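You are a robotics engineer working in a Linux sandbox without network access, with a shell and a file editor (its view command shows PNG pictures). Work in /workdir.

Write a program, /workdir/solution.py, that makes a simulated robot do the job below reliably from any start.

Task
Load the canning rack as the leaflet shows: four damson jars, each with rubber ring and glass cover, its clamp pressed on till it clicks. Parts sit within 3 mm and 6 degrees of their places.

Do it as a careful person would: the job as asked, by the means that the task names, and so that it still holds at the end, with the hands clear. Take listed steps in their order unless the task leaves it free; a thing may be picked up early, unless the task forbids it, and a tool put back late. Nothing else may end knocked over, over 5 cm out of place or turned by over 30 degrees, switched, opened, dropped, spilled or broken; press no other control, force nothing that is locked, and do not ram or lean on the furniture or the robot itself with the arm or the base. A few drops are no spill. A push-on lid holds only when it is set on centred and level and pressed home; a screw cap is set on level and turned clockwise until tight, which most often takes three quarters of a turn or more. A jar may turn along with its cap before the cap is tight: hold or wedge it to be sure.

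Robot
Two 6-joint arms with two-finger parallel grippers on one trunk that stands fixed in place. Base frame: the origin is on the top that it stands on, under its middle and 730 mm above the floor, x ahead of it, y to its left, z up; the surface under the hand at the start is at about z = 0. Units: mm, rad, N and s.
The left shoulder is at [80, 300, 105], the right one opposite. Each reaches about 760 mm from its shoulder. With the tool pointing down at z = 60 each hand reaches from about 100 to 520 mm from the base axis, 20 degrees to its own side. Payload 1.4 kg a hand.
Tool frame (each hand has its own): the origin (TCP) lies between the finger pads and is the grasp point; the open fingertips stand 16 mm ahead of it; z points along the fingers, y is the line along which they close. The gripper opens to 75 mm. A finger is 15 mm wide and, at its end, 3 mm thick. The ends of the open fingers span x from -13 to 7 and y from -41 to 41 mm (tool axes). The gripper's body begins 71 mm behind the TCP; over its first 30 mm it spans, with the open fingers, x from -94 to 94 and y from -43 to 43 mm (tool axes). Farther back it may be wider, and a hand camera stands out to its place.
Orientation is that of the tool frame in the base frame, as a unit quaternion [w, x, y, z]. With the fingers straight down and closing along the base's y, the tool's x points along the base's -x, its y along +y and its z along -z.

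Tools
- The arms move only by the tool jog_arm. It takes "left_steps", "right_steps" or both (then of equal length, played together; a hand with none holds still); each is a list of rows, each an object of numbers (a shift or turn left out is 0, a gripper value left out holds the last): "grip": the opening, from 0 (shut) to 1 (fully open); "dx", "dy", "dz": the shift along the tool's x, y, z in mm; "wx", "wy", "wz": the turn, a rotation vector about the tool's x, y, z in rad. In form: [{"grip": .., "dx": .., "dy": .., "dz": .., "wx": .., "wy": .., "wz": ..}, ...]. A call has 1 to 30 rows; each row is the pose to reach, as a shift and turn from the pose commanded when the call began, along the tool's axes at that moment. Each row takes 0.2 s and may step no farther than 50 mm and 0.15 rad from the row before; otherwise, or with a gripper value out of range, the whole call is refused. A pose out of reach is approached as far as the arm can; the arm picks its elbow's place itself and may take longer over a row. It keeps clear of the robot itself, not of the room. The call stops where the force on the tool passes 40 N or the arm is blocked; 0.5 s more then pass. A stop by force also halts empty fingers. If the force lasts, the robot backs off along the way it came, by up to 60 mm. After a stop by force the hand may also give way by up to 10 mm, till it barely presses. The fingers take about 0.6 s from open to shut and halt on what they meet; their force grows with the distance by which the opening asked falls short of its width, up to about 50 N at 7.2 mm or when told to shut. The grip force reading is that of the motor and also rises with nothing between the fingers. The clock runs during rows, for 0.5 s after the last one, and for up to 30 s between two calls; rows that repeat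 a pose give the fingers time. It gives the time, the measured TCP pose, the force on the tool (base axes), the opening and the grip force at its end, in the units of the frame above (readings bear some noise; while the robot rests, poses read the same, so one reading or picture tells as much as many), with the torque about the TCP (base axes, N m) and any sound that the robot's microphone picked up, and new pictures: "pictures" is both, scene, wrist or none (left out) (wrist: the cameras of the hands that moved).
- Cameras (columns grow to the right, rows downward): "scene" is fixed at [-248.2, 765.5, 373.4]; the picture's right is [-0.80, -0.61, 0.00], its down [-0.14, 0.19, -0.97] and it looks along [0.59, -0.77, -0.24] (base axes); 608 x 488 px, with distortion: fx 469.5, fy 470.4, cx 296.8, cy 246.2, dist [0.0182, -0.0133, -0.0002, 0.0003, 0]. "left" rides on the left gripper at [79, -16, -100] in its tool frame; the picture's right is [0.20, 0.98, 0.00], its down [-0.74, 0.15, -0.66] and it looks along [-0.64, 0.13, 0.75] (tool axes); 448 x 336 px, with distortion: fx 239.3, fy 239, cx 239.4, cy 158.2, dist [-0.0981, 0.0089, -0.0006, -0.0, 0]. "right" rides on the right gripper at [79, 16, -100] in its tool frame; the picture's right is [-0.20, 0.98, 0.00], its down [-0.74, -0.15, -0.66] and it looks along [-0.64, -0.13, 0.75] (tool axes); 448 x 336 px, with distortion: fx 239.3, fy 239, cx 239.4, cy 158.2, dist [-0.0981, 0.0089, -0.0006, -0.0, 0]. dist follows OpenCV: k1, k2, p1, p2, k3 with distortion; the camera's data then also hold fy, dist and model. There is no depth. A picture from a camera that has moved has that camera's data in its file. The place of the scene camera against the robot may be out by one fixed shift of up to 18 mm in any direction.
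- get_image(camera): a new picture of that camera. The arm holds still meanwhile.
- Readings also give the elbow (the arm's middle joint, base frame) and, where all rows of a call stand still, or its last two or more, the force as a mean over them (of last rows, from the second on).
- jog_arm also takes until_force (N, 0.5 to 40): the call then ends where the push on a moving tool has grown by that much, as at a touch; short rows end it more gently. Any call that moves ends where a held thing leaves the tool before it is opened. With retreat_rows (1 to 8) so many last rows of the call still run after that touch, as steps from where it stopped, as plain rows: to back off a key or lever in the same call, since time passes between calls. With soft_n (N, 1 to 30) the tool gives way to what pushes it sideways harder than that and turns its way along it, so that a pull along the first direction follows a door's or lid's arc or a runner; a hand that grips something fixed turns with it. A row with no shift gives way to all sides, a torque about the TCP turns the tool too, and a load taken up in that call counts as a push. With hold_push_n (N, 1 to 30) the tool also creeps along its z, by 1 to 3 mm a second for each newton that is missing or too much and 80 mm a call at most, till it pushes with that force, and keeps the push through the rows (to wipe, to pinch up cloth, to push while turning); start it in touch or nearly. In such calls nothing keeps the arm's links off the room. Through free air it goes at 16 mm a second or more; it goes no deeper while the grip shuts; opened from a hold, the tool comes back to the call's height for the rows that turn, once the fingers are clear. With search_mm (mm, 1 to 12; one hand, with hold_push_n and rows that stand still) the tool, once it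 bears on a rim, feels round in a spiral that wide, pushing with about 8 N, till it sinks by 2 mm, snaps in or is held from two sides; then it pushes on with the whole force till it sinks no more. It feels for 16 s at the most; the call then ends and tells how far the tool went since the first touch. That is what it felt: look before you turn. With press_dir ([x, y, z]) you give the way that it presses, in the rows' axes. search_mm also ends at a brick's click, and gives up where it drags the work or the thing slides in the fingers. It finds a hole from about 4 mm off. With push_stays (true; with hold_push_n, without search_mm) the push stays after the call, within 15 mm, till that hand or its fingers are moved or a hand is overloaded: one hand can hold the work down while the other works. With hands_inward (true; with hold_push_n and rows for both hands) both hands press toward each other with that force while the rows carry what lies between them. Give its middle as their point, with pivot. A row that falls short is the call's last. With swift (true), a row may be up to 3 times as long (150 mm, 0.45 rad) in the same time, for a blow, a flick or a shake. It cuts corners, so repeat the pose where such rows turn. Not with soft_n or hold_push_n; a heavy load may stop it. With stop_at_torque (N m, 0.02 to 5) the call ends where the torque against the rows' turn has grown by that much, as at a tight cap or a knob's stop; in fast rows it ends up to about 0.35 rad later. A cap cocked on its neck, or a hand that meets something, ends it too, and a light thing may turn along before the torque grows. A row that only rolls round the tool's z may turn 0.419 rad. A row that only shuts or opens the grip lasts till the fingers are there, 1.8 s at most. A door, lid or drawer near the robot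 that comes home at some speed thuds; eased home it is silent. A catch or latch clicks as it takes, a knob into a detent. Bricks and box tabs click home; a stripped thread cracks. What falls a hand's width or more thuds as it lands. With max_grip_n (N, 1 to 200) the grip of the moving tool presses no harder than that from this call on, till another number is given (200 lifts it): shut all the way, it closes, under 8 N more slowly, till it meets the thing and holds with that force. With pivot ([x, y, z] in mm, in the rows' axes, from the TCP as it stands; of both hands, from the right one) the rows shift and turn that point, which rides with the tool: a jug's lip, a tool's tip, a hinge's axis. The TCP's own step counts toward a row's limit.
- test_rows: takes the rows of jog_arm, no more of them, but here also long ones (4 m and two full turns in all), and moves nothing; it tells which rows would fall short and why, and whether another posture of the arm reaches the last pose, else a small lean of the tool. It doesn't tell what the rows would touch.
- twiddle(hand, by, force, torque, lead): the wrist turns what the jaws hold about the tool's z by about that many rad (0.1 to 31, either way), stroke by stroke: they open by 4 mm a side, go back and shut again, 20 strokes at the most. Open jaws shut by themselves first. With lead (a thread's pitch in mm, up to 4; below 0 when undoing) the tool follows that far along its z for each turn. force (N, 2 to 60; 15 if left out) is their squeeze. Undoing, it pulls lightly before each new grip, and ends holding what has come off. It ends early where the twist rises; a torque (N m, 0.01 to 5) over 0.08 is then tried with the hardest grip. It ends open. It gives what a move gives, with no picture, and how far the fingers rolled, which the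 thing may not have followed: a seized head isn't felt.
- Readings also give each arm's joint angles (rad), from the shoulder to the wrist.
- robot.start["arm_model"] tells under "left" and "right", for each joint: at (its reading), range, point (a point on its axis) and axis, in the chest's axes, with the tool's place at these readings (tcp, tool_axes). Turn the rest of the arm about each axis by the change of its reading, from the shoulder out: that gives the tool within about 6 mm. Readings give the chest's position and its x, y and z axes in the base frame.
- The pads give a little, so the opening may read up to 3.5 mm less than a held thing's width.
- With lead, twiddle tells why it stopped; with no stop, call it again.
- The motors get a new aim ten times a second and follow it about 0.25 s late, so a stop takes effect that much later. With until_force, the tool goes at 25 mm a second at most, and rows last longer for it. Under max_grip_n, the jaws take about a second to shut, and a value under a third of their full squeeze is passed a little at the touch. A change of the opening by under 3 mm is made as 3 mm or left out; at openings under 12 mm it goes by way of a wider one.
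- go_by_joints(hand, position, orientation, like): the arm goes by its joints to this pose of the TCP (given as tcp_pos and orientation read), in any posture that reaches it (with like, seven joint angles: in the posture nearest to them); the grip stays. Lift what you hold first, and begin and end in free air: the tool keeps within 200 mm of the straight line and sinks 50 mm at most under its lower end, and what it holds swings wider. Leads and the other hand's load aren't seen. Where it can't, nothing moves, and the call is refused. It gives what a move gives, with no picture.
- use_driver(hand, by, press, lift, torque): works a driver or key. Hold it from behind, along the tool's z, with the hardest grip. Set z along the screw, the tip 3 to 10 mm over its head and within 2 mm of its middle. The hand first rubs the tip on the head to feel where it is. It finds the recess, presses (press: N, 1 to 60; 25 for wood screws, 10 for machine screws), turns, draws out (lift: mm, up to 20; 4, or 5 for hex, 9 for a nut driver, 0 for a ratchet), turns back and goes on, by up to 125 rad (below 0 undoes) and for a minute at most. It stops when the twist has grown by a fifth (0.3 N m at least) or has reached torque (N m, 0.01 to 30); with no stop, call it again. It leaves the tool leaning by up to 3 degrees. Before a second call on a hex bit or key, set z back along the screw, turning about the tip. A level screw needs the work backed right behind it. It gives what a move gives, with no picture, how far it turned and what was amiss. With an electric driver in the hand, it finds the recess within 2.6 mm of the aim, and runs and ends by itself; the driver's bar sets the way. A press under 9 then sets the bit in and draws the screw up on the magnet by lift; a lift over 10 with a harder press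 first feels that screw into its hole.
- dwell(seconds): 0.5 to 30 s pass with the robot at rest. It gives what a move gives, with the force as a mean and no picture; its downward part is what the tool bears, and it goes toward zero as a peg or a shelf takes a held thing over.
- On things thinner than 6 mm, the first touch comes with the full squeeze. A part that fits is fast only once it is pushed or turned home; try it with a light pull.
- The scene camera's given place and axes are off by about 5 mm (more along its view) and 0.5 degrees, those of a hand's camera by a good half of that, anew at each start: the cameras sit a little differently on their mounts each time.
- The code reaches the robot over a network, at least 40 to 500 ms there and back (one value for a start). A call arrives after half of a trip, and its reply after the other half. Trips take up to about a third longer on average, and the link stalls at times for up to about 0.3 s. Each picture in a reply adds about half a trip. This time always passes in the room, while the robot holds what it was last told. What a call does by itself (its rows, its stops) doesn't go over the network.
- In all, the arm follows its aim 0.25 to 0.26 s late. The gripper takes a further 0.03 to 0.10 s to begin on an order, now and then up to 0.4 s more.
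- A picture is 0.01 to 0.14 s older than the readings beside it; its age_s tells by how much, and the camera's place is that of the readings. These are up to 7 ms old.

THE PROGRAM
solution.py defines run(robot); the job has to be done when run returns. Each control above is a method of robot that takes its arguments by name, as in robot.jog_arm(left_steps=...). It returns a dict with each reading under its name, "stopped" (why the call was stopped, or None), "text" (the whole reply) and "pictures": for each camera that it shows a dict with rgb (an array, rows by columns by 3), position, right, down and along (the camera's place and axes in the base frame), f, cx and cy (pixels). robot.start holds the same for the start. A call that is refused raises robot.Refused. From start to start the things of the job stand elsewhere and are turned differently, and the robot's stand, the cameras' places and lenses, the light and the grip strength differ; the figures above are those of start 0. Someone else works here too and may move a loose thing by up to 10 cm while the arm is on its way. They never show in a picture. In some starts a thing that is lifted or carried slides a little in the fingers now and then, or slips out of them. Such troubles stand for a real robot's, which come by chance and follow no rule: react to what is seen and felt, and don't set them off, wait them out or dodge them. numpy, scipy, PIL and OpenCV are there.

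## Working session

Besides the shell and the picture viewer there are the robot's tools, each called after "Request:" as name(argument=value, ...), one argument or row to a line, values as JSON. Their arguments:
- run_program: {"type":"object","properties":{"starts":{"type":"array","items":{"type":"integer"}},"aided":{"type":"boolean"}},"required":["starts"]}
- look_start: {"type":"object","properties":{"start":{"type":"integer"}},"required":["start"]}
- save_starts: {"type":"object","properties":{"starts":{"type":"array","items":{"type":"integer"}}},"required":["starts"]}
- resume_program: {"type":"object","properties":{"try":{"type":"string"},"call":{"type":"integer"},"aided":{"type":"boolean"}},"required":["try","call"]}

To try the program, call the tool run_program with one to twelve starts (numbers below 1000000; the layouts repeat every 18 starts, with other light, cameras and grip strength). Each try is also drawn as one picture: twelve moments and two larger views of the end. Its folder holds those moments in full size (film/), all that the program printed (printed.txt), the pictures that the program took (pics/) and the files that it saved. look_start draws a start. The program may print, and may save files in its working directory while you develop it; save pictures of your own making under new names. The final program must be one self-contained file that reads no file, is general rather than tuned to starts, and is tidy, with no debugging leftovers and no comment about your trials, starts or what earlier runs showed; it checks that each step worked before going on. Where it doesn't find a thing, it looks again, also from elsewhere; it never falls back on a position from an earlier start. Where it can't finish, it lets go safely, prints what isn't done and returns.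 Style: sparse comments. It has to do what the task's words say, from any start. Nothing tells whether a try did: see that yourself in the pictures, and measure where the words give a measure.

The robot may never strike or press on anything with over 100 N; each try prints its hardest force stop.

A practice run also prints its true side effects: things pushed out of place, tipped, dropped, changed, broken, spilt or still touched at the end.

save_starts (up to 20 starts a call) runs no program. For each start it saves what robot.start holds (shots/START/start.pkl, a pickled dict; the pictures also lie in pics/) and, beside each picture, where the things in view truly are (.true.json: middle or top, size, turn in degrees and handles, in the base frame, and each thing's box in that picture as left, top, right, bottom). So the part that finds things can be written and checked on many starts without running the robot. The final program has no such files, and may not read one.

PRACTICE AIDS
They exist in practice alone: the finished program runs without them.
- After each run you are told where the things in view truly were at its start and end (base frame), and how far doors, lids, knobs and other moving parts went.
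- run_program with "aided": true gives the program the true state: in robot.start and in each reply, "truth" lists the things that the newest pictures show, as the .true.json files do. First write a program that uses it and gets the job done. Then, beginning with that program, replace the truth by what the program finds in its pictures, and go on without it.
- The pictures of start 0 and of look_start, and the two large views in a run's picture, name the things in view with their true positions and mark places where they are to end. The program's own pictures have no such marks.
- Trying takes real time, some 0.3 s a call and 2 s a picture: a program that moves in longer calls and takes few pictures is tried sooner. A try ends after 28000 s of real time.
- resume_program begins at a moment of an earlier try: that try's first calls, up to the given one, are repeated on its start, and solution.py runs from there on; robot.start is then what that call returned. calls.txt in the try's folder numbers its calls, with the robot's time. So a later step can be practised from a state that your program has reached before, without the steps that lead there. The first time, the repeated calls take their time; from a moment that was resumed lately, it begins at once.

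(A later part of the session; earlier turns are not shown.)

```bash
cd /workdir && cat src/c_view.py src/d_rack.py
```

```text
# ----------------------------------------------------------------- pictures

# Finger points: (tool x, distance outwards from the pad, tool z).
FINGER_SECTIONS = np.array([[[6.3, 0, 15.5], [6.3, 2.5, 15.5], [-6.5, 0, 15.5], [-6.5, 2.5, 15.5]],
                            [[6.3, 1, -12], [6.3, 7.3, -12], [-33, 1, -12], [-33, 4, -12]],
                            [[6.3, 3, -62], [6.3, 28.5, -62], [-78, 3, -62], [-60, 24, -62]]])
FINGER_OUTLINES = {-1: [[-52.3, 2.5, -36], [-7.2, -.15, 14], [5.6, .26, 15.15], [6.2, 2.5, 15.3], [6.3, 7.3, -12],
                        [5.9, 25.1, -53.8], [6.1, 25, -62]],
                   1: [[5.5, 23.6, -68], [6.1, 23, -50.9], [6.6, 21.6, -47], [6.4, 7.1, -12], [6.3, 2.35, 15.2],
                       [5.3, .07, 15.4], [-6.8, .06, 14.55], [-54.9, 4, -34]]}


def finger_points(points, side, gap):
    return (np.asarray(points, float) + [0, gap / 2, 0]) * [1, side, 1]


class View:
    """A hand camera's picture with the camera's frame."""

    def __init__(self, picture, arm):
        self.rgb = np.asarray(picture['rgb'])
        self.K = np.array([[picture['f'], 0, picture['cx']],
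                           [0, picture.get('fy', picture['f']), picture['cy']], [0, 0, 1.]])
        self.dist = np.array(picture.get('dist', np.zeros(5)), float)
        self.arm, self.gap, self.uncorrected = arm, arm.gap, arm.uncorrected
        self.update()

    @property
    def log(self):
        return np.log(self.rgb.astype(np.float32) + 16)

    def update(self):
        self.tool = forward(self.arm.base, self.uncorrected + self.arm.offsets)
        self.camera = self.tool @ self.arm.mount
        self.free = np.zeros(self.rgb.shape[:2], np.uint8)
        self.free[3:246, 3:-3] = 1
        for side, k in product((-1, 1), (0, 1)):
            corners = finger_points(FINGER_SECTIONS[k:k + 2].reshape(-1, 3), side, self.gap)
            fine = np.linspace(corners[:, None], corners[None], 5).reshape(-1, 3)
            hull = cv2.convexHull(np.round(self.project(fine, self.arm.mount)).astype(np.int32))
            cv2.fillConvexPoly(self.free, hull, 0)
        self.free = cv2.erode(self.free, np.ones((3, 3), np.uint8))

    def project(self, points, camera=None):
        camera = self.camera if camera is None else camera
        X = (np.asarray(points, float) - pos(camera)) @ rot(camera)
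        z = np.maximum(X[..., 2], 1e-3)
        x, y = X[..., 0] / z, X[..., 1] / z
        r = np.minimum(x * x + y * y, 3)
        k1, k2, p1, p2, k3 = self.dist
        g = 1 + r * (k1 + r * (k2 + r * k3))
        return np.stack([(x * g + 2 * p1 * x * y + p2 * (r + 2 * x * x)) * self.K[0, 0] + self.K[0, 2],
                         (y * g + p1 * (r + 2 * y * y) + 2 * p2 * x * y) * self.K[1, 1] + self.K[1, 2]], -1)

    def rays(self, uv):
        uv = np.asarray(uv, float)
        flat = cv2.undistortPointsIter(uv.reshape(-1, 1, 2), self.K, self.dist, None, None, (3, 20, 1e-9))
        rays = np.c_[flat.reshape(-1, 2), np.ones(len(flat))] @ rot(self.camera).T
        return rays.reshape(uv.shape[:-1] + (3,))

    def on_level(self, uv, z):
        d = self.rays(uv)
        return pos(self.camera) + d * ((z - self.camera[2, 3]) / np.minimum(d[..., 2], -1e-3))[..., None]

    def without(self, points):
        """This view with the part of the picture that some points span left out."""
        view = copy(self)
        view.free = self.free.copy()
        hull = cv2.convexHull(np.round(np.clip(self.project(points), -999, 999)).astype(np.int32))
        cv2.fillConvexPoly(view.free, hull, 0)
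        cv2.polylines(view.free, [hull], True, 0, 5)
        return view

    def shifted(self, by):
        view = copy(self)
        view.camera = shifted(self.camera, by)
        return view

    def open_at(self, uv):
        """Whether pixels show the room rather than the hand."""
        return sample(self.free, uv) > 0


def sample(image, uv):
    flat = np.clip(uv, -9, 9999).reshape(-1, 2).astype(np.float32)
    n = len(flat)
    flat = np.r_[flat, np.zeros((-n % 512 if n else 512, 2), np.float32)].reshape(-1, 512, 2)
    out = cv2.remap(image, flat, None, cv2.INTER_LINEAR, borderMode=cv2.BORDER_REPLICATE)
    return out.reshape((-1,) + image.shape[2:])[:n].reshape(uv.shape[:-1] + image.shape[2:])


# An outline is an array of rows: point, tangent and the colour step expected on crossing it
# from the tangent's right to its left in the picture (zero for a step of any kind).

ANY_STEP = np.zeros(3)
BRIGHTER = np.ones(3) / 3


def along_lines(corners, step=ANY_STEP, spacing=2.5):
    rows = []
    for a, b in zip(np.asarray(corners, float), np.asarray(corners, float)[1:]):
        n = max(int(norm(b - a) / spacing), 2)
        u = (np.arange(n)[:, None] + .7) / (n + .4)
        rows.append(np.c_[a + u * (b - a), np.tile(np.r_[unit(b - a), step], (n, 1))])
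    return np.concatenate(rows)


def along_circle(radius, z, step=ANY_STEP, n=64):
    p = circle(radius, z, n)
    return np.c_[p, unit(np.cross(UP, p)), np.tile(step, (n, 1))]


def place_outline(view, outline, T):
    """Pixels and unit normals of an outline."""
    uv = view.project(apply(T, outline[:, :3]))
    t = unit(view.project(apply(T, outline[:, :3] + .2 * outline[:, 3:6])) - uv)
    return uv, np.stack([t[..., 1], -t[..., 0]], -1)


def step_strength(change, expected):
    if expected.any():
        return np.einsum('...i,...i', change, expected.astype(np.float32))
    r, g, b = np.moveaxis(change, -1, 0)
    return np.sqrt(((r + g + b) / 3) ** 2 + (r - g) ** 2 + (g - b) ** 2 + (b - r) ** 2)


@lru_cache(24)
def slopes(view, blur):
    gy, gx = np.gradient(cv2.GaussianBlur(view.log, (0, 0), blur) * blur, axis=(0, 1))
    return gx, gy


def support(view, outline, uv, normals, blur, cap=.06, strict=.7):
    x, y = (sample(g, uv) for g in slopes(view, blur))
    nx, ny = normals[..., :1].astype(np.float32), normals[..., 1:].astype(np.float32)
    across = step_strength(x * nx + y * ny, outline[:, 6:])
    along = np.abs(step_strength(x * ny - y * nx, outline[:, 6:]))
    seen = view.open_at(uv)
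    return (np.tanh((across - strict * along) / cap) * seen).sum(-1) / np.maximum(seen.sum(-1), .5 * len(outline))


def edge_score(view, outline, frames, blur=1., **how):
    """Mean support, 0 to 1, that the picture gives an outline at each of many frames."""
    parts = np.array_split(frames, 1 + len(frames) * len(outline) // 100000)
    return np.concatenate([support(view, outline, *place_outline(view, outline, part), blur, **how) for part in parts])


def nearest_edges(smooth, uv, normals, expected, reach):
    t = np.arange(-reach - 1, reach + 1.01, .5)
    profile = sample(smooth, uv[:, None] + normals[:, None] * t[:, None])
    g = step_strength(profile[:, 2:] - profile[:, :-2], expected[:, None])
    a, b, c, t = g[:, :-2], g[:, 1:-1], g[:, 2:], t[2:-2]
    merit = np.where((b >= a) & (b >= c) & (b > 0), np.tanh(b / .08) * np.exp(-.6 * (t / reach) ** 2), 0)
    rows, k = np.arange(len(uv)), merit.argmax(1)
    a, b, c = a[rows, k], b[rows, k], c[rows, k]
    offset = t[k] + .5 * np.clip((a - c) / (2 * (a - 2 * b + c) - 1e-9), -1, 1)
    return offset, np.where(merit[rows, k] > 0, np.tanh((b / .025) ** 2), 0)


def moved(T, x, pivot):
    """T shifted by x[:3] and turned by x[3:] (degrees) about the pivot."""
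    R = turn(np.radians(x[..., 3:]))
    return frame(pivot + x[..., :3] + R @ (pos(T) - pivot), R @ rot(T))


def fit_outline(views, outline_of, start, spread, reaches, pivot, guess, trust=1.):
    """Move a frame until its outline lies on the edges in the views.

    spread is a 6 x k matrix whose columns are the expected ways (mm, degrees) off from start, and trust
    weighs the edges against it. Returns the frame and the share of the outline that found an edge."""
    spread = np.diag(spread) if np.ndim(spread) == 1 else spread
    smooth = [cv2.GaussianBlur(view.log, (0, 0), .7) for view in views]
    k = spread.shape[1]
    x = np.linalg.lstsq(spread, guess, rcond=None)[0]
    for reach in reaches:
        frames = moved(start, np.r_[[x], x + .01 * np.eye(k)] @ spread.T, pivot)
        rates, offsets, weights, total = [], [], [], 0
        for view, image in zip(views, smooth):
            outline = outline_of(view, frames[0])
            total += len(outline)
            uv, n = place_outline(view, outline, frames)
            seen = view.open_at(uv[0])
            offset, weight = nearest_edges(image, uv[0, seen], n[0, seen], outline[seen, 6:], reach)
            rates.append(np.sum((uv[1:] - uv[0]) * n[0], -1).T[seen] / .01)
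            offsets.append(offset)
            weights.append(weight)
        J, offset, weight = map(np.concatenate, (rates, offsets, weights))
        d = np.zeros(k)
        for scale in np.array([1, .6, .4, .3, .3]) * reach:
            w = weight / (1 + ((J @ d - offset) / scale) ** 2) ** 2
            d = np.linalg.solve(J.T @ (J * w[:, None]) + np.eye(k), J.T @ (w * offset) - x)
        x = x + d
    share = np.sum(weight / (1 + ((J @ d - offset) / .8) ** 4)) / max(len(offset), .4 * total, 1)
    firmness = J.T @ (J * w[:, None])
    x = np.linalg.solve(firmness + np.eye(k) / trust, firmness @ x + x)
    return moved(start, spread @ x, pivot), share


def find_mount(views):
    """The camera's place on the hand, from the open fingers in several pictures."""
    view = copy(views[0])
    arm = view.arm
    view.rgb = np.mean([v.rgb for v in views], 0)
    view.camera, view.free = arm.nominal_mount, np.ones_like(view.free)
    outline = np.concatenate([along_lines(finger_points(corners, side * arm.sign, view.gap), -arm.sign * BRIGHTER)
                              for side, corners in FINGER_OUTLINES.items()])
    steps = np.arange(-8, 8.1)
    shifts = np.array(list(product(steps, steps, steps[::2]))) @ rot(view.camera).T
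    best = shifts[edge_score(view, outline, frame(shifts), 1.5, cap=.15).argmax()]
    T, share = fit_outline([view], lambda *_: outline, frame(), [3, 3, 3, .25, .25, .25], (4, 3, 2, 2),
                           pos(view.camera), np.r_[best, 0, 0, 0])
    return inv(T) @ arm.nominal_mount, share


# ----------------------------------------------------------------- the rack
# Its frame lies on the plate's middle with the handles along y.

BOARD_Z = 12.
PLATE_Z = 18.
PLATE_RADIUS = 112.
HOLE_PITCH = 16.58
CUP_RADIUS, CUP_HEIGHT = 30.3, 17.
CUPS = np.array([[x, y, 0] for x in (52.6, -52.6) for y in (52.6, -52.6)])
RACK_OUTLINE = np.concatenate([along_circle(PLATE_RADIUS, 0, n=200)]
                              + [along_circle(CUP_RADIUS + 1.5, CUP_HEIGHT, n=60) + np.r_[c, np.zeros(6)] for c in CUPS])


def plate_holes(view, middle, half):
    """Dark dots on the plate's level around a place."""
    g = np.arange(-half, half, .75)
    X, Y = np.meshgrid(g + middle[0], g + middle[1], indexing='ij')
    uv = view.project(np.stack([X, Y, np.full_like(X, PLATE_Z)], -1))
    s = 2 / .75
    gx, gy = np.gradient(cv2.GaussianBlur(sample(view.log.mean(2), uv), (0, 0), s))
    (xx, xy), yy = np.gradient(gx), np.gradient(gy, axis=1)
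    both = (xx + yy) * s * s
    low = both / 2 - np.sqrt(((xx - yy) / 2) ** 2 + xy ** 2) * s * s
    peak = (low == ndimage.maximum_filter(low, 11)) & (low > .008) & (low > .31 * both) & view.open_at(uv)
    i, j = np.array(np.nonzero(peak[1:-1, 1:-1])) + 1

    def finer(a, b, c):
        return .75 * np.clip((a - c) / (2 * (a - 2 * b + c) - 1e-12), -1, 1)

    return np.c_[X[i, j] + finer(both[i - 1, j], both[i, j], both[i + 1, j]),
                 Y[i, j] + finer(both[i, j - 1], both[i, j], both[i, j + 1])]


def square_lattice(dots):
    """The most dots that lie on a square lattice, and their places in it."""
    best = (np.zeros((0, 2)), np.zeros((0, 2)))
    whole = np.c_[dots, np.ones(len(dots))]
    done = np.zeros(len(dots), bool)
    for seed, dot in enumerate(dots):
        near = (dots - dot)[np.abs(norm(dots - dot) - HOLE_PITCH) < 3.5]
        if done[seed] or len(near) < 3:
            continue
        R = about(2, np.angle(np.sum(np.exp(4j * np.arctan2(near[:, 1], near[:, 0])))) / 4)[:2, :2]
        ij = np.round(near @ R / HOLE_PITCH)
        good = (np.abs(ij).sum(1) == 1) & (norm(near @ R - ij * HOLE_PITCH) < 4)
        if good.sum() < 3 or np.linalg.matrix_rank(ij[good]) < 2:
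            continue
        H = np.linalg.inv(np.r_[np.c_[np.linalg.lstsq(ij[good], near[good], rcond=None)[0].T, dot], [[0, 0, 1]]])
        for radius in (2.5, 4, 6, 9, 13):
            u = whole @ H.T
            u = u[:, :2] / u[:, 2:]
            ij = np.round(u)
            good = (norm(u - ij) < (.14 if radius < 9 else .08)) & (norm(ij) < radius)
            if good.sum() < 6:
                break
            if radius < 4 or good.sum() < 14:
                H = np.r_[np.linalg.lstsq(whole[good], ij[good], rcond=None)[0].T, [[0, 0, 1]]]
            else:
                H = cv2.findHomography(dots[good], ij[good], 0)[0]
            if H is None:
                break
        else:
            done |= good & (good.sum() > 40)
            if good.sum() > len(best[0]):
                best = (dots[good], ij[good])
    return best


def plate_pose(view, points, uv, start):
    fit = least_squares(lambda x: (view.project(apply(moved(start, x, pos(start)), points)) - uv).ravel(),
                        np.zeros(6), loss='soft_l1', f_scale=.3)
    return moved(start, fit.x, pos(start)), np.sqrt(np.mean(fit.fun ** 2))


def sight_rack(view, expected=None):
    """The rack's frame as this view has it (turned by some quarter turns, if not expected), or None."""
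    if expected is None:
        dots = plate_holes(view, view.on_level(np.array([224., 90.]), PLATE_Z), 260)
    else:
        dots = plate_holes(view, pos(expected), 160)
    dots, ij = square_lattice(dots)
    if len(dots) < 25 or np.ptp(ij, axis=0).min() < 5:
        return None
    ij = ij - np.round(ij.mean(0))
    points = np.c_[ij * HOLE_PITCH, np.zeros(len(ij))]
    A = np.linalg.lstsq(np.c_[points[:, :2], np.ones(len(ij))], dots, rcond=None)[0]
    start = frame(np.r_[A[2], PLATE_Z], about(2, np.arctan2(A[0, 1] - A[1, 0], A[0, 0] + A[1, 1])))
    T, error = plate_pose(view, points, view.project(np.c_[dots, np.full(len(dots), PLATE_Z)]), start)
    shifts = np.array(list(product(range(-5, 6), range(-5, 6), [0])))
    outside = np.sum(norm(ij - shifts[:, None, :2]) > 6.3, 1)
    frames = T @ frame(shifts * HOLE_PITCH)
    scores = edge_score(view, RACK_OUTLINE, frames) - .03 * outside
    first, second = np.argsort(-scores)[:2]
    if error > .6 or scores[first] < scores[second] + .08:
        return None
    T = frames[first]
    if expected is not None:
        T = max((T @ frame(R=about(2, k * np.pi / 2)) for k in range(4)), key=lambda F: F[:3, 0] @ expected[:3, 0])
    return T


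def track_rack(view, expected):
    """The rack's frame from a few of the plate's holes, given that it is within 6 mm of the expected one."""
    dots = plate_holes(view, pos(expected), 115)
    dots = np.c_[dots, np.full(len(dots), PLATE_Z)]
    own = apply(inv(expected), dots)[:, :2]
    off = wrap(own, HOLE_PITCH)
    votes = (norm(off[:, None] - off) < 1.3) & (norm(own) < 108) & (norm(off) < 6.5)
    if len(dots) == 0 or votes.sum(1).max() < max(8, len(dots) / 5):
        return None
    good = votes[votes.sum(1).argmax()]
    points, uv = np.c_[own - off, np.zeros(len(own))][good], view.project(dots[good])
    spread = np.array([5, 5, 1, .3, .3, .5])
    fit = least_squares(lambda x: np.r_[(view.project(apply(moved(expected, x * spread, pos(expected)), points))
                                         - uv).ravel() / .5, x], np.zeros(6), loss='soft_l1')
    return moved(expected, fit.x * spread, pos(expected))


ARM_ERRORS = np.array([.6, .4, .4, 2.5, 2.5, 2.5, 30, 30, 30, .6, .6])


def calibrate(arms, sightings, rack):
    """Fit each arm's joint zeros and footing, and the rack's frame, to (view, rack in camera) pairs."""
    groups = [(arm, [(view.uncorrected, seen) for view, seen in sightings if view.arm is arm]) for arm in arms]
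    groups = [(arm, np.array([p[0] for p in pairs]), np.array([p[1] for p in pairs])) for arm, pairs in groups if pairs]
    heading = np.arctan2(rack[1, 0], rack[0, 0])

    def rack_at(x):
        return frame([rack[0, 3] + x[0], rack[1, 3] + x[1], PLATE_Z], about(2, heading + np.radians(x[2])))

    def errors(arm, x):
        x = x * ARM_ERRORS
        return np.radians(x[:6]), moved(arm.nominal_base, np.r_[x[6:], 0], pos(arm.nominal_base))

    def misses(x):
        rows = [x[:3] / 50, x[3:]]
        for (arm, angles, seen), own in zip(groups, x[3:].reshape(len(groups), -1)):
            offsets, base = errors(arm, own)
            off = inv(rack_at(x)) @ forward(base, angles + offsets) @ arm.mount @ seen
            rows.append(np.c_[pos(off) / .7, np.degrees(turn_vec(rot(off))) / .17].ravel())
            rows.append(pos(forward(base, arm.first + offsets) - forward(arm.nominal_base, arm.first)) / 3)
        return np.concatenate(rows)

    fit = least_squares(misses, np.zeros(3 + len(ARM_ERRORS) * len(groups)), loss='soft_l1', f_scale=2.)
    for (arm, _, _), own in zip(groups, fit.x[3:].reshape(len(groups), -1)):
        arm.offsets, arm.base = errors(arm, own)
    return rack_at(fit.x), np.sqrt(np.mean(fit.fun ** 2))
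```

```bash
cd /workdir && cat src/e_room.py src/f_things.py
```

```text
# ------------------------------------------------------------ keeping clear

class Solid:
    """A box with rounded upright edges; with no half sides, a cylinder."""

    def __init__(self, T, low, high, radius=0., half=(0, 0)):
        self.back = inv(T @ frame([0, 0, (low + high) / 2]))
        self.height, self.radius, self.half = (high - low) / 2, radius, np.array(half, float)

    def distance(self, points):
        p = np.abs(points @ rot(self.back).T + pos(self.back))
        q = p[..., :2] - self.half
        side = norm(np.maximum(q, 0)) + np.minimum(q.max(-1), 0) - self.radius
        end = p[..., 2] - self.height
        return np.hypot(np.maximum(side, 0), np.maximum(end, 0)) + np.minimum(np.maximum(side, end), 0)


def hand_balls(gap):
    """Balls (x, y, z, radius) that fill the hand, in the tool's frame."""
    sections = np.r_[np.linspace(*FINGER_SECTIONS[:2], 5), np.linspace(*FINGER_SECTIONS[1:], 5)[1:]]
    skin = np.linspace(sections[:, :2], sections[:, 2:], 5).reshape(-1, 3)
    fingers = np.concatenate([finger_points(skin, side, gap) for side in (-1, 1)])
    body = [[x, y, -84, 20] for x in (-76, -44, -12) for y in np.linspace(-1, 1, 4) * max(gap / 2 + 8, 26)]
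    return np.r_[np.c_[fingers, np.zeros(len(fingers))], body, [[-44, 0, -120, 36], [15, 0, -118, 16], [45, 0, -116, 16]]]


def arm_balls(arm, a, gap, extra=None):
    """Centres (..., n, 3) and radii of balls that fill an arm and what it holds."""
    shoulder, elbow, pitch, centre, ahead, T = links(arm.base, a)
    hand = np.r_[hand_balls(gap), [np.r_[pos(arm.nominal_mount) - 10 * arm.nominal_mount[:3, 2], 25]]]
    if extra is not None:
        hand = np.r_[hand, extra]
    big = [(centre, 40), (centre + 45 * ahead, 38), ((centre + pitch) / 2 + 40 * ahead, 38), (pitch, 42)]
    big += [(elbow + u * (pitch - elbow), 45) for u in (0, .25, .5, .75)]
    big += [(shoulder + u * (elbow - shoulder), 42) for u in (.3, .55, .8)]
    return (np.concatenate([apply(T, hand[:, :3]), np.stack([b[0] for b in big], -2)], -2),
            np.r_[hand[:, 3], [b[1] for b in big]])


MAST = np.array([[32., 0, 10], [-114, 0, 314]])


def rod_distance(points, a, b):
    a, b = a[..., None, :], b[..., None, :]
    u = np.clip(np.sum((points - a) * (b - a), -1) / np.sum((b - a) ** 2, -1), 0, 1)
    return norm(points - a - u[..., None] * (b - a))


def body_distance(arm, a):
    """The room that is left before the arm's controller stops it short of the robot's own body."""
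    shoulder, elbow, pitch, centre, _, T = links(arm.nominal_base, a - arm.offsets)
    hand = apply(T, [[-35, 0, -63], [92, -18 * arm.sign, -106], [-41, 0, -147]])
    post = pos(arm.nominal_base)
    wrist = np.concatenate([hand, np.stack([centre, pitch], -2)], -2)
    return np.concatenate([rod_distance(wrist, *MAST) - [111, 53, 85, 98, 118],
                           150 * norm(a[..., None, :] - arm.barred) - 25,
                           rod_distance(hand, shoulder, elbow) - [118, 60, 92],
                           rod_distance(hand, post * [1, 1, 0], post - [0, 0, 7]) - [144, 86, 118]], -1).min(-1)


class Space:
    """What one arm has to keep clear of."""

    def __init__(self, arm, solids, other, gap=None, held=None):
        self.arm, self.solids, self.held = arm, solids, held
        self.post = Solid(arm.base, -105, 50, 52)
        self.gap = arm.gap if gap is None else gap
        centres, radii = other
        self.other = np.c_[centres, radii + 12][radii > 0]

    def clearance(self, a):
        centres, radii = arm_balls(self.arm, np.nan_to_num(a), self.gap, self.held)
        clear = 2 * body_distance(self.arm, np.nan_to_num(a))
        clear = np.minimum(clear, (self.post.distance(centres[..., :-3, :]) - radii[:-3]).min(-1))
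        flat = centres.reshape(-1, 3)
        middle = (flat.min(0) + flat.max(0)) / 2
        span = norm(flat - middle).max() + 100
        for solid in self.solids:
            if solid.distance(middle) < span:
                clear = np.minimum(clear, (solid.distance(centres) - radii).min(-1))
        big = centres[..., radii > 0, None, :]
        apart = norm(big - self.other[:, :3]) - radii[radii > 0, None] - self.other[:, 3]
        return np.where(np.isnan(a).any(-1), -99, np.minimum(clear, apart.min((-1, -2))))

    def passable(self, corners, margin, ends):
        """Whether a chain of joint poses keeps the margin, less near ends that are tighter."""
        path = joint_path(corners)
        tips = pos(forward(self.arm.base, path))
        need = np.full(len(path), float(margin))
        for end, clear in ends:
            need = np.minimum(need, clear - 1.5 + .2 * norm(tips - end))
        return all(np.all(self.clearance(path[k::3]) > need[k::3]) for k in (1, 0, 2) if k < len(path))

    def route(self, start, goal, rng):
        """Joint poses leading from start to goal, or None."""
        ends = [(pos(forward(self.arm.base, a)), float(self.clearance(a))) for a in (start, goal)]

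        def raised(a, lift, fold):
            b = a + np.array([0, -lift - fold, fold * .8, .2 * fold + .6 * lift, 0, 0])
            return np.clip(b, JOINT_LOW + self.arm.offsets + .05, JOINT_HIGH + self.arm.offsets - .05)

        tries = [[start, goal]]
        for fold, lift in sorted(product((0, .2, .45), (.08, .16, .26, .4, .6)), key=lambda t: 1.5 * t[0] + t[1]):
            tries += [[start, raised(start, lift, fold), raised(goal, lift, fold), goal]]
        for corners in tries:
            if self.passable(corners, 16, ends):
                return joint_path(corners)
        trees = [[[start]], [[goal]]]
        for k in range(1200):
            margin = max(16 - k / 80, 7)
            own, facing = trees[k % 2], trees[1 - k % 2]
            chain = own[rng.integers(len(own))]
            step = raised(chain[-1] + rng.normal(0, rng.uniform(.03, .35), 6), rng.uniform(0, .3), rng.uniform(-.15, .2))
            if self.passable([chain[-1], step], margin, ends):
                own.append(chain + [step])
                nearest = min(facing, key=lambda c: norm(c[-1] - step))
                if self.passable([step, nearest[-1]], margin, ends):
                    corners = (own[-1] + nearest[::-1])[::1 - 2 * (k % 2)]
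                    for i in range(len(corners) - 2, 0, -1):
                        if self.passable([corners[i - 1], corners[i + 1]], margin, ends):
                            del corners[i]
                    return joint_path(corners)
        return None


def joint_path(corners, step=.025):
    return np.concatenate([np.linspace(a, b, 1 + int(np.abs(b - a).max() / step), endpoint=False)
                           for a, b in zip(corners, corners[1:])] + [[corners[-1]]])


# ---------------------------------------------------------------- the parts
# Round parts have their frame under their middle, a clamp under the middle of its back.

ORANGE = np.array([.85, -.95, .1])
PURPLE = np.array([.3, -1.3, .4])
GREEN = np.array([-1., 1., 0])
NEAR, FAR, BOTH = 1, -1, 0
FINGERTIP = 15.5


def round_outline(eye, circles, walls):
    """Outline of a turned shape seen from eye; the steps are those on going inwards."""
    parts = []
    for radius, z, side, step in circles:
        rows = along_circle(radius, z, step if eye[2] > z else -step)
        facing = unit(rows[:, :2]) @ eye[:2] - radius
        parts.append(rows[(facing * side >= 0)])
    for radius, low, high, step in walls:
        if norm(eye[:2]) > radius + 8:
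            for side in (-1, 1):
                t = np.arctan2(eye[1], eye[0]) + side * np.arccos(radius / norm(eye[:2]))
                ends = [[radius * np.cos(t), radius * np.sin(t), z] for z in (low, high)[::side]]
                parts.append(along_lines(ends, step))
    return np.concatenate(parts)


class Holds:
    """Ways to take a part: tool frames in the part's frame, with the part's width there and a cost."""

    def __init__(self, rows):
        tips, axes, self.widths, self.costs = map(np.array, zip(*rows))
        self.gaps = np.where(self.widths < 8, 10, np.minimum(self.widths + 18, OPENING))
        self.frames = frame(tips - FINGERTIP * axes[..., 2], axes)


class Thing:
    turns, fine_turns = (frame(R=about(2, np.arange(n) * 2 * np.pi / n)) for n in (24, 360))
    strict, decoys = .7, 1

    def __init__(self, T):
        self.T = T
        self.cup = self.hold = self.width = None
        self.failures = 0

    @property
    def centre(self):
        return np.array([0, 0, (self.low + self.high) / 2])

    @property
    def middle(self):
        return apply(self.T, [self.centre])[0]

    @property
    def tilt(self):
        return angle_between(self.T[:3, 2], UP)

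    @property
    def level(self):
        return abs(wrap(self.tilt, 90)) < 4

    @property
    def corners(self):
        return np.r_[circle(self.radius, self.low, 12), circle(self.radius, self.high, 12)]

    @property
    def skin(self):
        return np.concatenate([circle(self.radius - .8, z, 24) for z in (self.low, self.centre[2], self.high)])

    def apart(self, A, B):
        """About how far (mm) it would move from one frame to another, its symmetry aside."""
        C = inv(A) @ B
        axes = [1, 0, 1] if len(self.turns) == 2 else [0, 0, 1]
        spin = np.abs(np.abs(rot(C).diagonal()) * [1, 0, 0] + rot(C).diagonal() * [0, 0, 1] - 1) @ axes
        return norm(apply(C, [self.centre])[0] - self.centre) + self.radius * np.sqrt(2 * spin)

    def outline(self, view, T):
        return self.seen_from(apply(inv(T), [pos(view.camera)])[0])

    def solid(self):
        return Solid(self.T, self.low, self.high, self.radius)

    def resting(self, place, R):
        """Its frame when turned by R, with its middle over a point and its lowest corner on that point's level."""
        p = np.asarray(place, float) - R @ self.centre
        p[..., 2] = np.asarray(place)[..., 2] - (self.corners @ R.swapaxes(-1, -2))[..., 2].min(-1)
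        return frame(p, R)


def spun(count, R, lift=0, span=360):
    return [(about(2, np.radians(span * k / count)) @ R, lift) for k in range(count)]


def jar_holds():
    for lean in (0, 10, 20, 30):
        R = tool_axes(0, lean)
        yield [0, 0, 60] + 14 * R[:, 2], R, 57, 0
    for lean in (-135, -112, -90, -68, -55, -50, -45, -40, -35, -20, 35, 40, 45, 50, 55, 68, 90, 112, 135):
        R = tool_axes(0, lean)
        yield [0, 0, 42 if abs(lean) < 60 else 34] + 11 * R[:, 2], R, 57, .3


class Jar(Thing):
    name, low, high, radius = 'jar', 0., 70., 29.
    holds, mass, squeeze = Holds(jar_holds()), .15, 40
    sure, slack = .28, [2, .4, 2.5, .5, 4, 0]
    rests = np.r_[[np.eye(3)], about(2, np.arange(8) * np.pi / 4) @ about(1, np.radians(88))]
    postures, leans = spun(1, np.eye(3)) + spun(30, rests[1]), (14,)
    usual_level, faint, likely = 45., .03, .25
    seat, sunk, allowed = 0., CUP_HEIGHT, (4, 5)

    def seen_from(self, eye):
        slant = angle_between(eye - [0, 0, 50], UP)
        circles = []
        if slant > 32:
            circles += [(27.3, 58, NEAR, -PURPLE * np.sign(eye[2] - 58))]
        if slant > 38:
            circles += [(26.2, 1.4, NEAR if eye[2] > 1 else FAR, PURPLE)]
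        if slant < 68:
            circles += [(19.2, 70, NEAR, PURPLE), (19.9, 61.5, FAR, PURPLE), (26.8, 58, FAR, PURPLE)]
        return round_outline(eye, circles, [(26.2, 4, 56, PURPLE)] * int(slant > 38))


def ring_holds():
    for lean, outer in product((0, 12, 24, 34), (-1, 1)):
        yield [0, 25.75 * outer, -2 + lean / 17], tool_axes(0, lean), 5.5, lean / 30
    for lean, outer in product((0, 10, 20), (-1, 1)):
        yield [0, 25.75 * outer, .1 + lean / 9], tool_axes(0, lean), 5.5, 4 + lean / 10


class Ring(Thing):
    name, low, high, radius = 'ring', 0., 2.5, 28.5
    holds, mass, squeeze = Holds(ring_holds()), 0, 12
    sure, slack = .33, [2.5, 1, 2, 7, 8, 7]
    rests = about(1, np.array([0.]))
    postures, leans = spun(1, rests[0]) + spun(1, rests[0], 14) + spun(8, about(1, .24)) + spun(12, about(1, .49)), ()
    usual_level, faint, likely = 22., .004, .35
    seat, sunk, allowed = 65., 0., (2.8, 3.5)

    @property
    def on_stand(self):
        return self.tilt < 12 and 23 < self.middle[2] < 32

    def seen_from(self, eye):
        under, over = (0, 2.5) if eye[2] > 1 else (2.5, 0)
        return round_outline(eye, [(28.5, under, NEAR, ORANGE), (28.5, over, FAR, ORANGE),
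                                   (23, over, NEAR, -ORANGE), (23, under, FAR, -ORANGE)], [])


def cover_holds():
    for lean in (0, 10, 20, 30, 40):
        R = tool_axes(0, lean)
        yield [0, 0, 6] + (4.5 - lean / 10) * R[:, 2], R, 57.5, lean / 60


class Cover(Thing):
    name, low, high, radius = 'cover', 0., 11., 29.
    holds, mass, squeeze = Holds(cover_holds()), .04, 30
    sure, slack = .3, [2, .4, 2, 1, 4, 0]
    rests = about(1, np.array([0.]))
    postures, leans = spun(1, rests[0]) + spun(1, rests[0], 11) + spun(8, about(1, .3)), ()
    usual_level, faint, likely = 26., .003, .25
    seat, sunk, allowed = 67., 2.5, (2.8, 3)

    def seen_from(self, eye):
        under, over = (0, 10) if eye[2] > 5 else (10, 0)
        return round_outline(eye, [(29, under, NEAR, GREEN), (29, over, FAR, GREEN)], [(29, 1, 9, GREEN)])


def clamp_sheets():
    side = np.array([[32.5, -23.5], [30.3, -19], [30.7, .6]])
    side = np.r_[side, side[::-1] * [-1, 1]]
    sheets = [[[a[0], -7, a[1]], [a[0], 7, a[1]], [b[0], 7, b[1]], [b[0], -7, b[1]]] for a, b in zip(side, side[1:])]
    sheets += [[[28.2, y, .6], [23.3, y, 9.5], [-23.3, y, 9.5], [-28.2, y, .6]] for y in (-6.6, 6.6)]
    edges = [along_lines([[x, y, z] for x, z in side], spacing=2) for y in (-7, 7)]
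    edges += [along_lines(sheet, spacing=2) for sheet in sheets[5:]]
    edges += [along_lines([[x, -7, z], [x, 7, z]], spacing=2) for x, z in side[[0, 2, 3, 5]]]
    return np.array(sheets, float), np.concatenate(edges)


def clamp_holds():
    for size, side in product((0, 12, 24, 36, 45, 54, 70, 90, 110, 126, 135, 144, 160, 180), (-1, 1)):
        if side > 0 or size % 180:
            R = tool_axes(90, side * size)
            yield [0, 0, -9] + 4 * abs(np.cos(np.radians(2 * size))) * R[:, 2], R, 63, .3
    for lean in (-24, -12, 0, 12, 24, 36):
        R = tool_axes(0, lean)
        yield [0, 0, 2 + abs(lean) / 10], R, 14, 0
    for lean, side in product((-36, -24, 0, 12, 24, 36, 44), (-1, 1)):
        R = about(0, side * np.pi / 2) @ tool_axes(0, lean)
        yield [0, 0, 4.8] + 4 * abs(np.cos(np.radians(2 * lean))) * R[:, 2], R, 10, 1


class Clamp(Thing):
    name, low, high, radius = 'clamp', -23.5, 9.5, 33.
    holds, mass, squeeze = Holds(clamp_holds()), 0, 35
    sure, slack = .3, [2, .5, 2, 1, 2, 1]
    turns = fine_turns = frame(R=about(2, np.array([0, np.pi])))
    rests = np.r_[about(2, np.arange(6) * np.pi / 6), about(2, np.arange(12) * np.pi / 6) @ about(0, np.pi / 2)]
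    postures = spun(30, about(0, np.pi / 2)) + spun(15, np.eye(3), 0, 180) + spun(15, about(0, np.pi), 0, 180)
    leans, strict, decoys = (13, 26), 1.6, 4
    usual_level, faint, likely = 18., .01, .2
    seat, sunk = 77., 23.5
    sheets, edges = clamp_sheets()
    skin = edges[::2, :3]
    corners = np.array([[x * s, y, z] for x, z in ((32.7, -23.5), (31.2, 1.2), (23.3, 9.5)) for s in (-1, 1) for y in (-7, 7)])

    def seen_from(self, eye):
        points = self.edges[:, :3]
        rays = unit(eye - points)
        normals = unit(np.cross(self.sheets[:, 1] - self.sheets[:, 0], self.sheets[:, 2] - self.sheets[:, 1]))
        far = np.sum((self.sheets[:, 0] - points[:, None]) * normals, -1) / (rays @ normals.T + 1e-9)
        hits = points[:, None] + far[..., None] * rays[:, None]
        inwards = unit(np.cross(normals[:, None], np.roll(self.sheets, -1, 1) - self.sheets))
        inside = np.all(np.sum((hits[:, :, None] - self.sheets) * inwards, -1) > -.5, -1)
        return self.edges[~np.any(inside & (far > 2), 1) & (norm(np.cross(rays, self.edges[:, 3:6])) > .3)]

    def solid(self):
        return Solid(self.T, self.low, self.high, 0, (32.5, 7))
```

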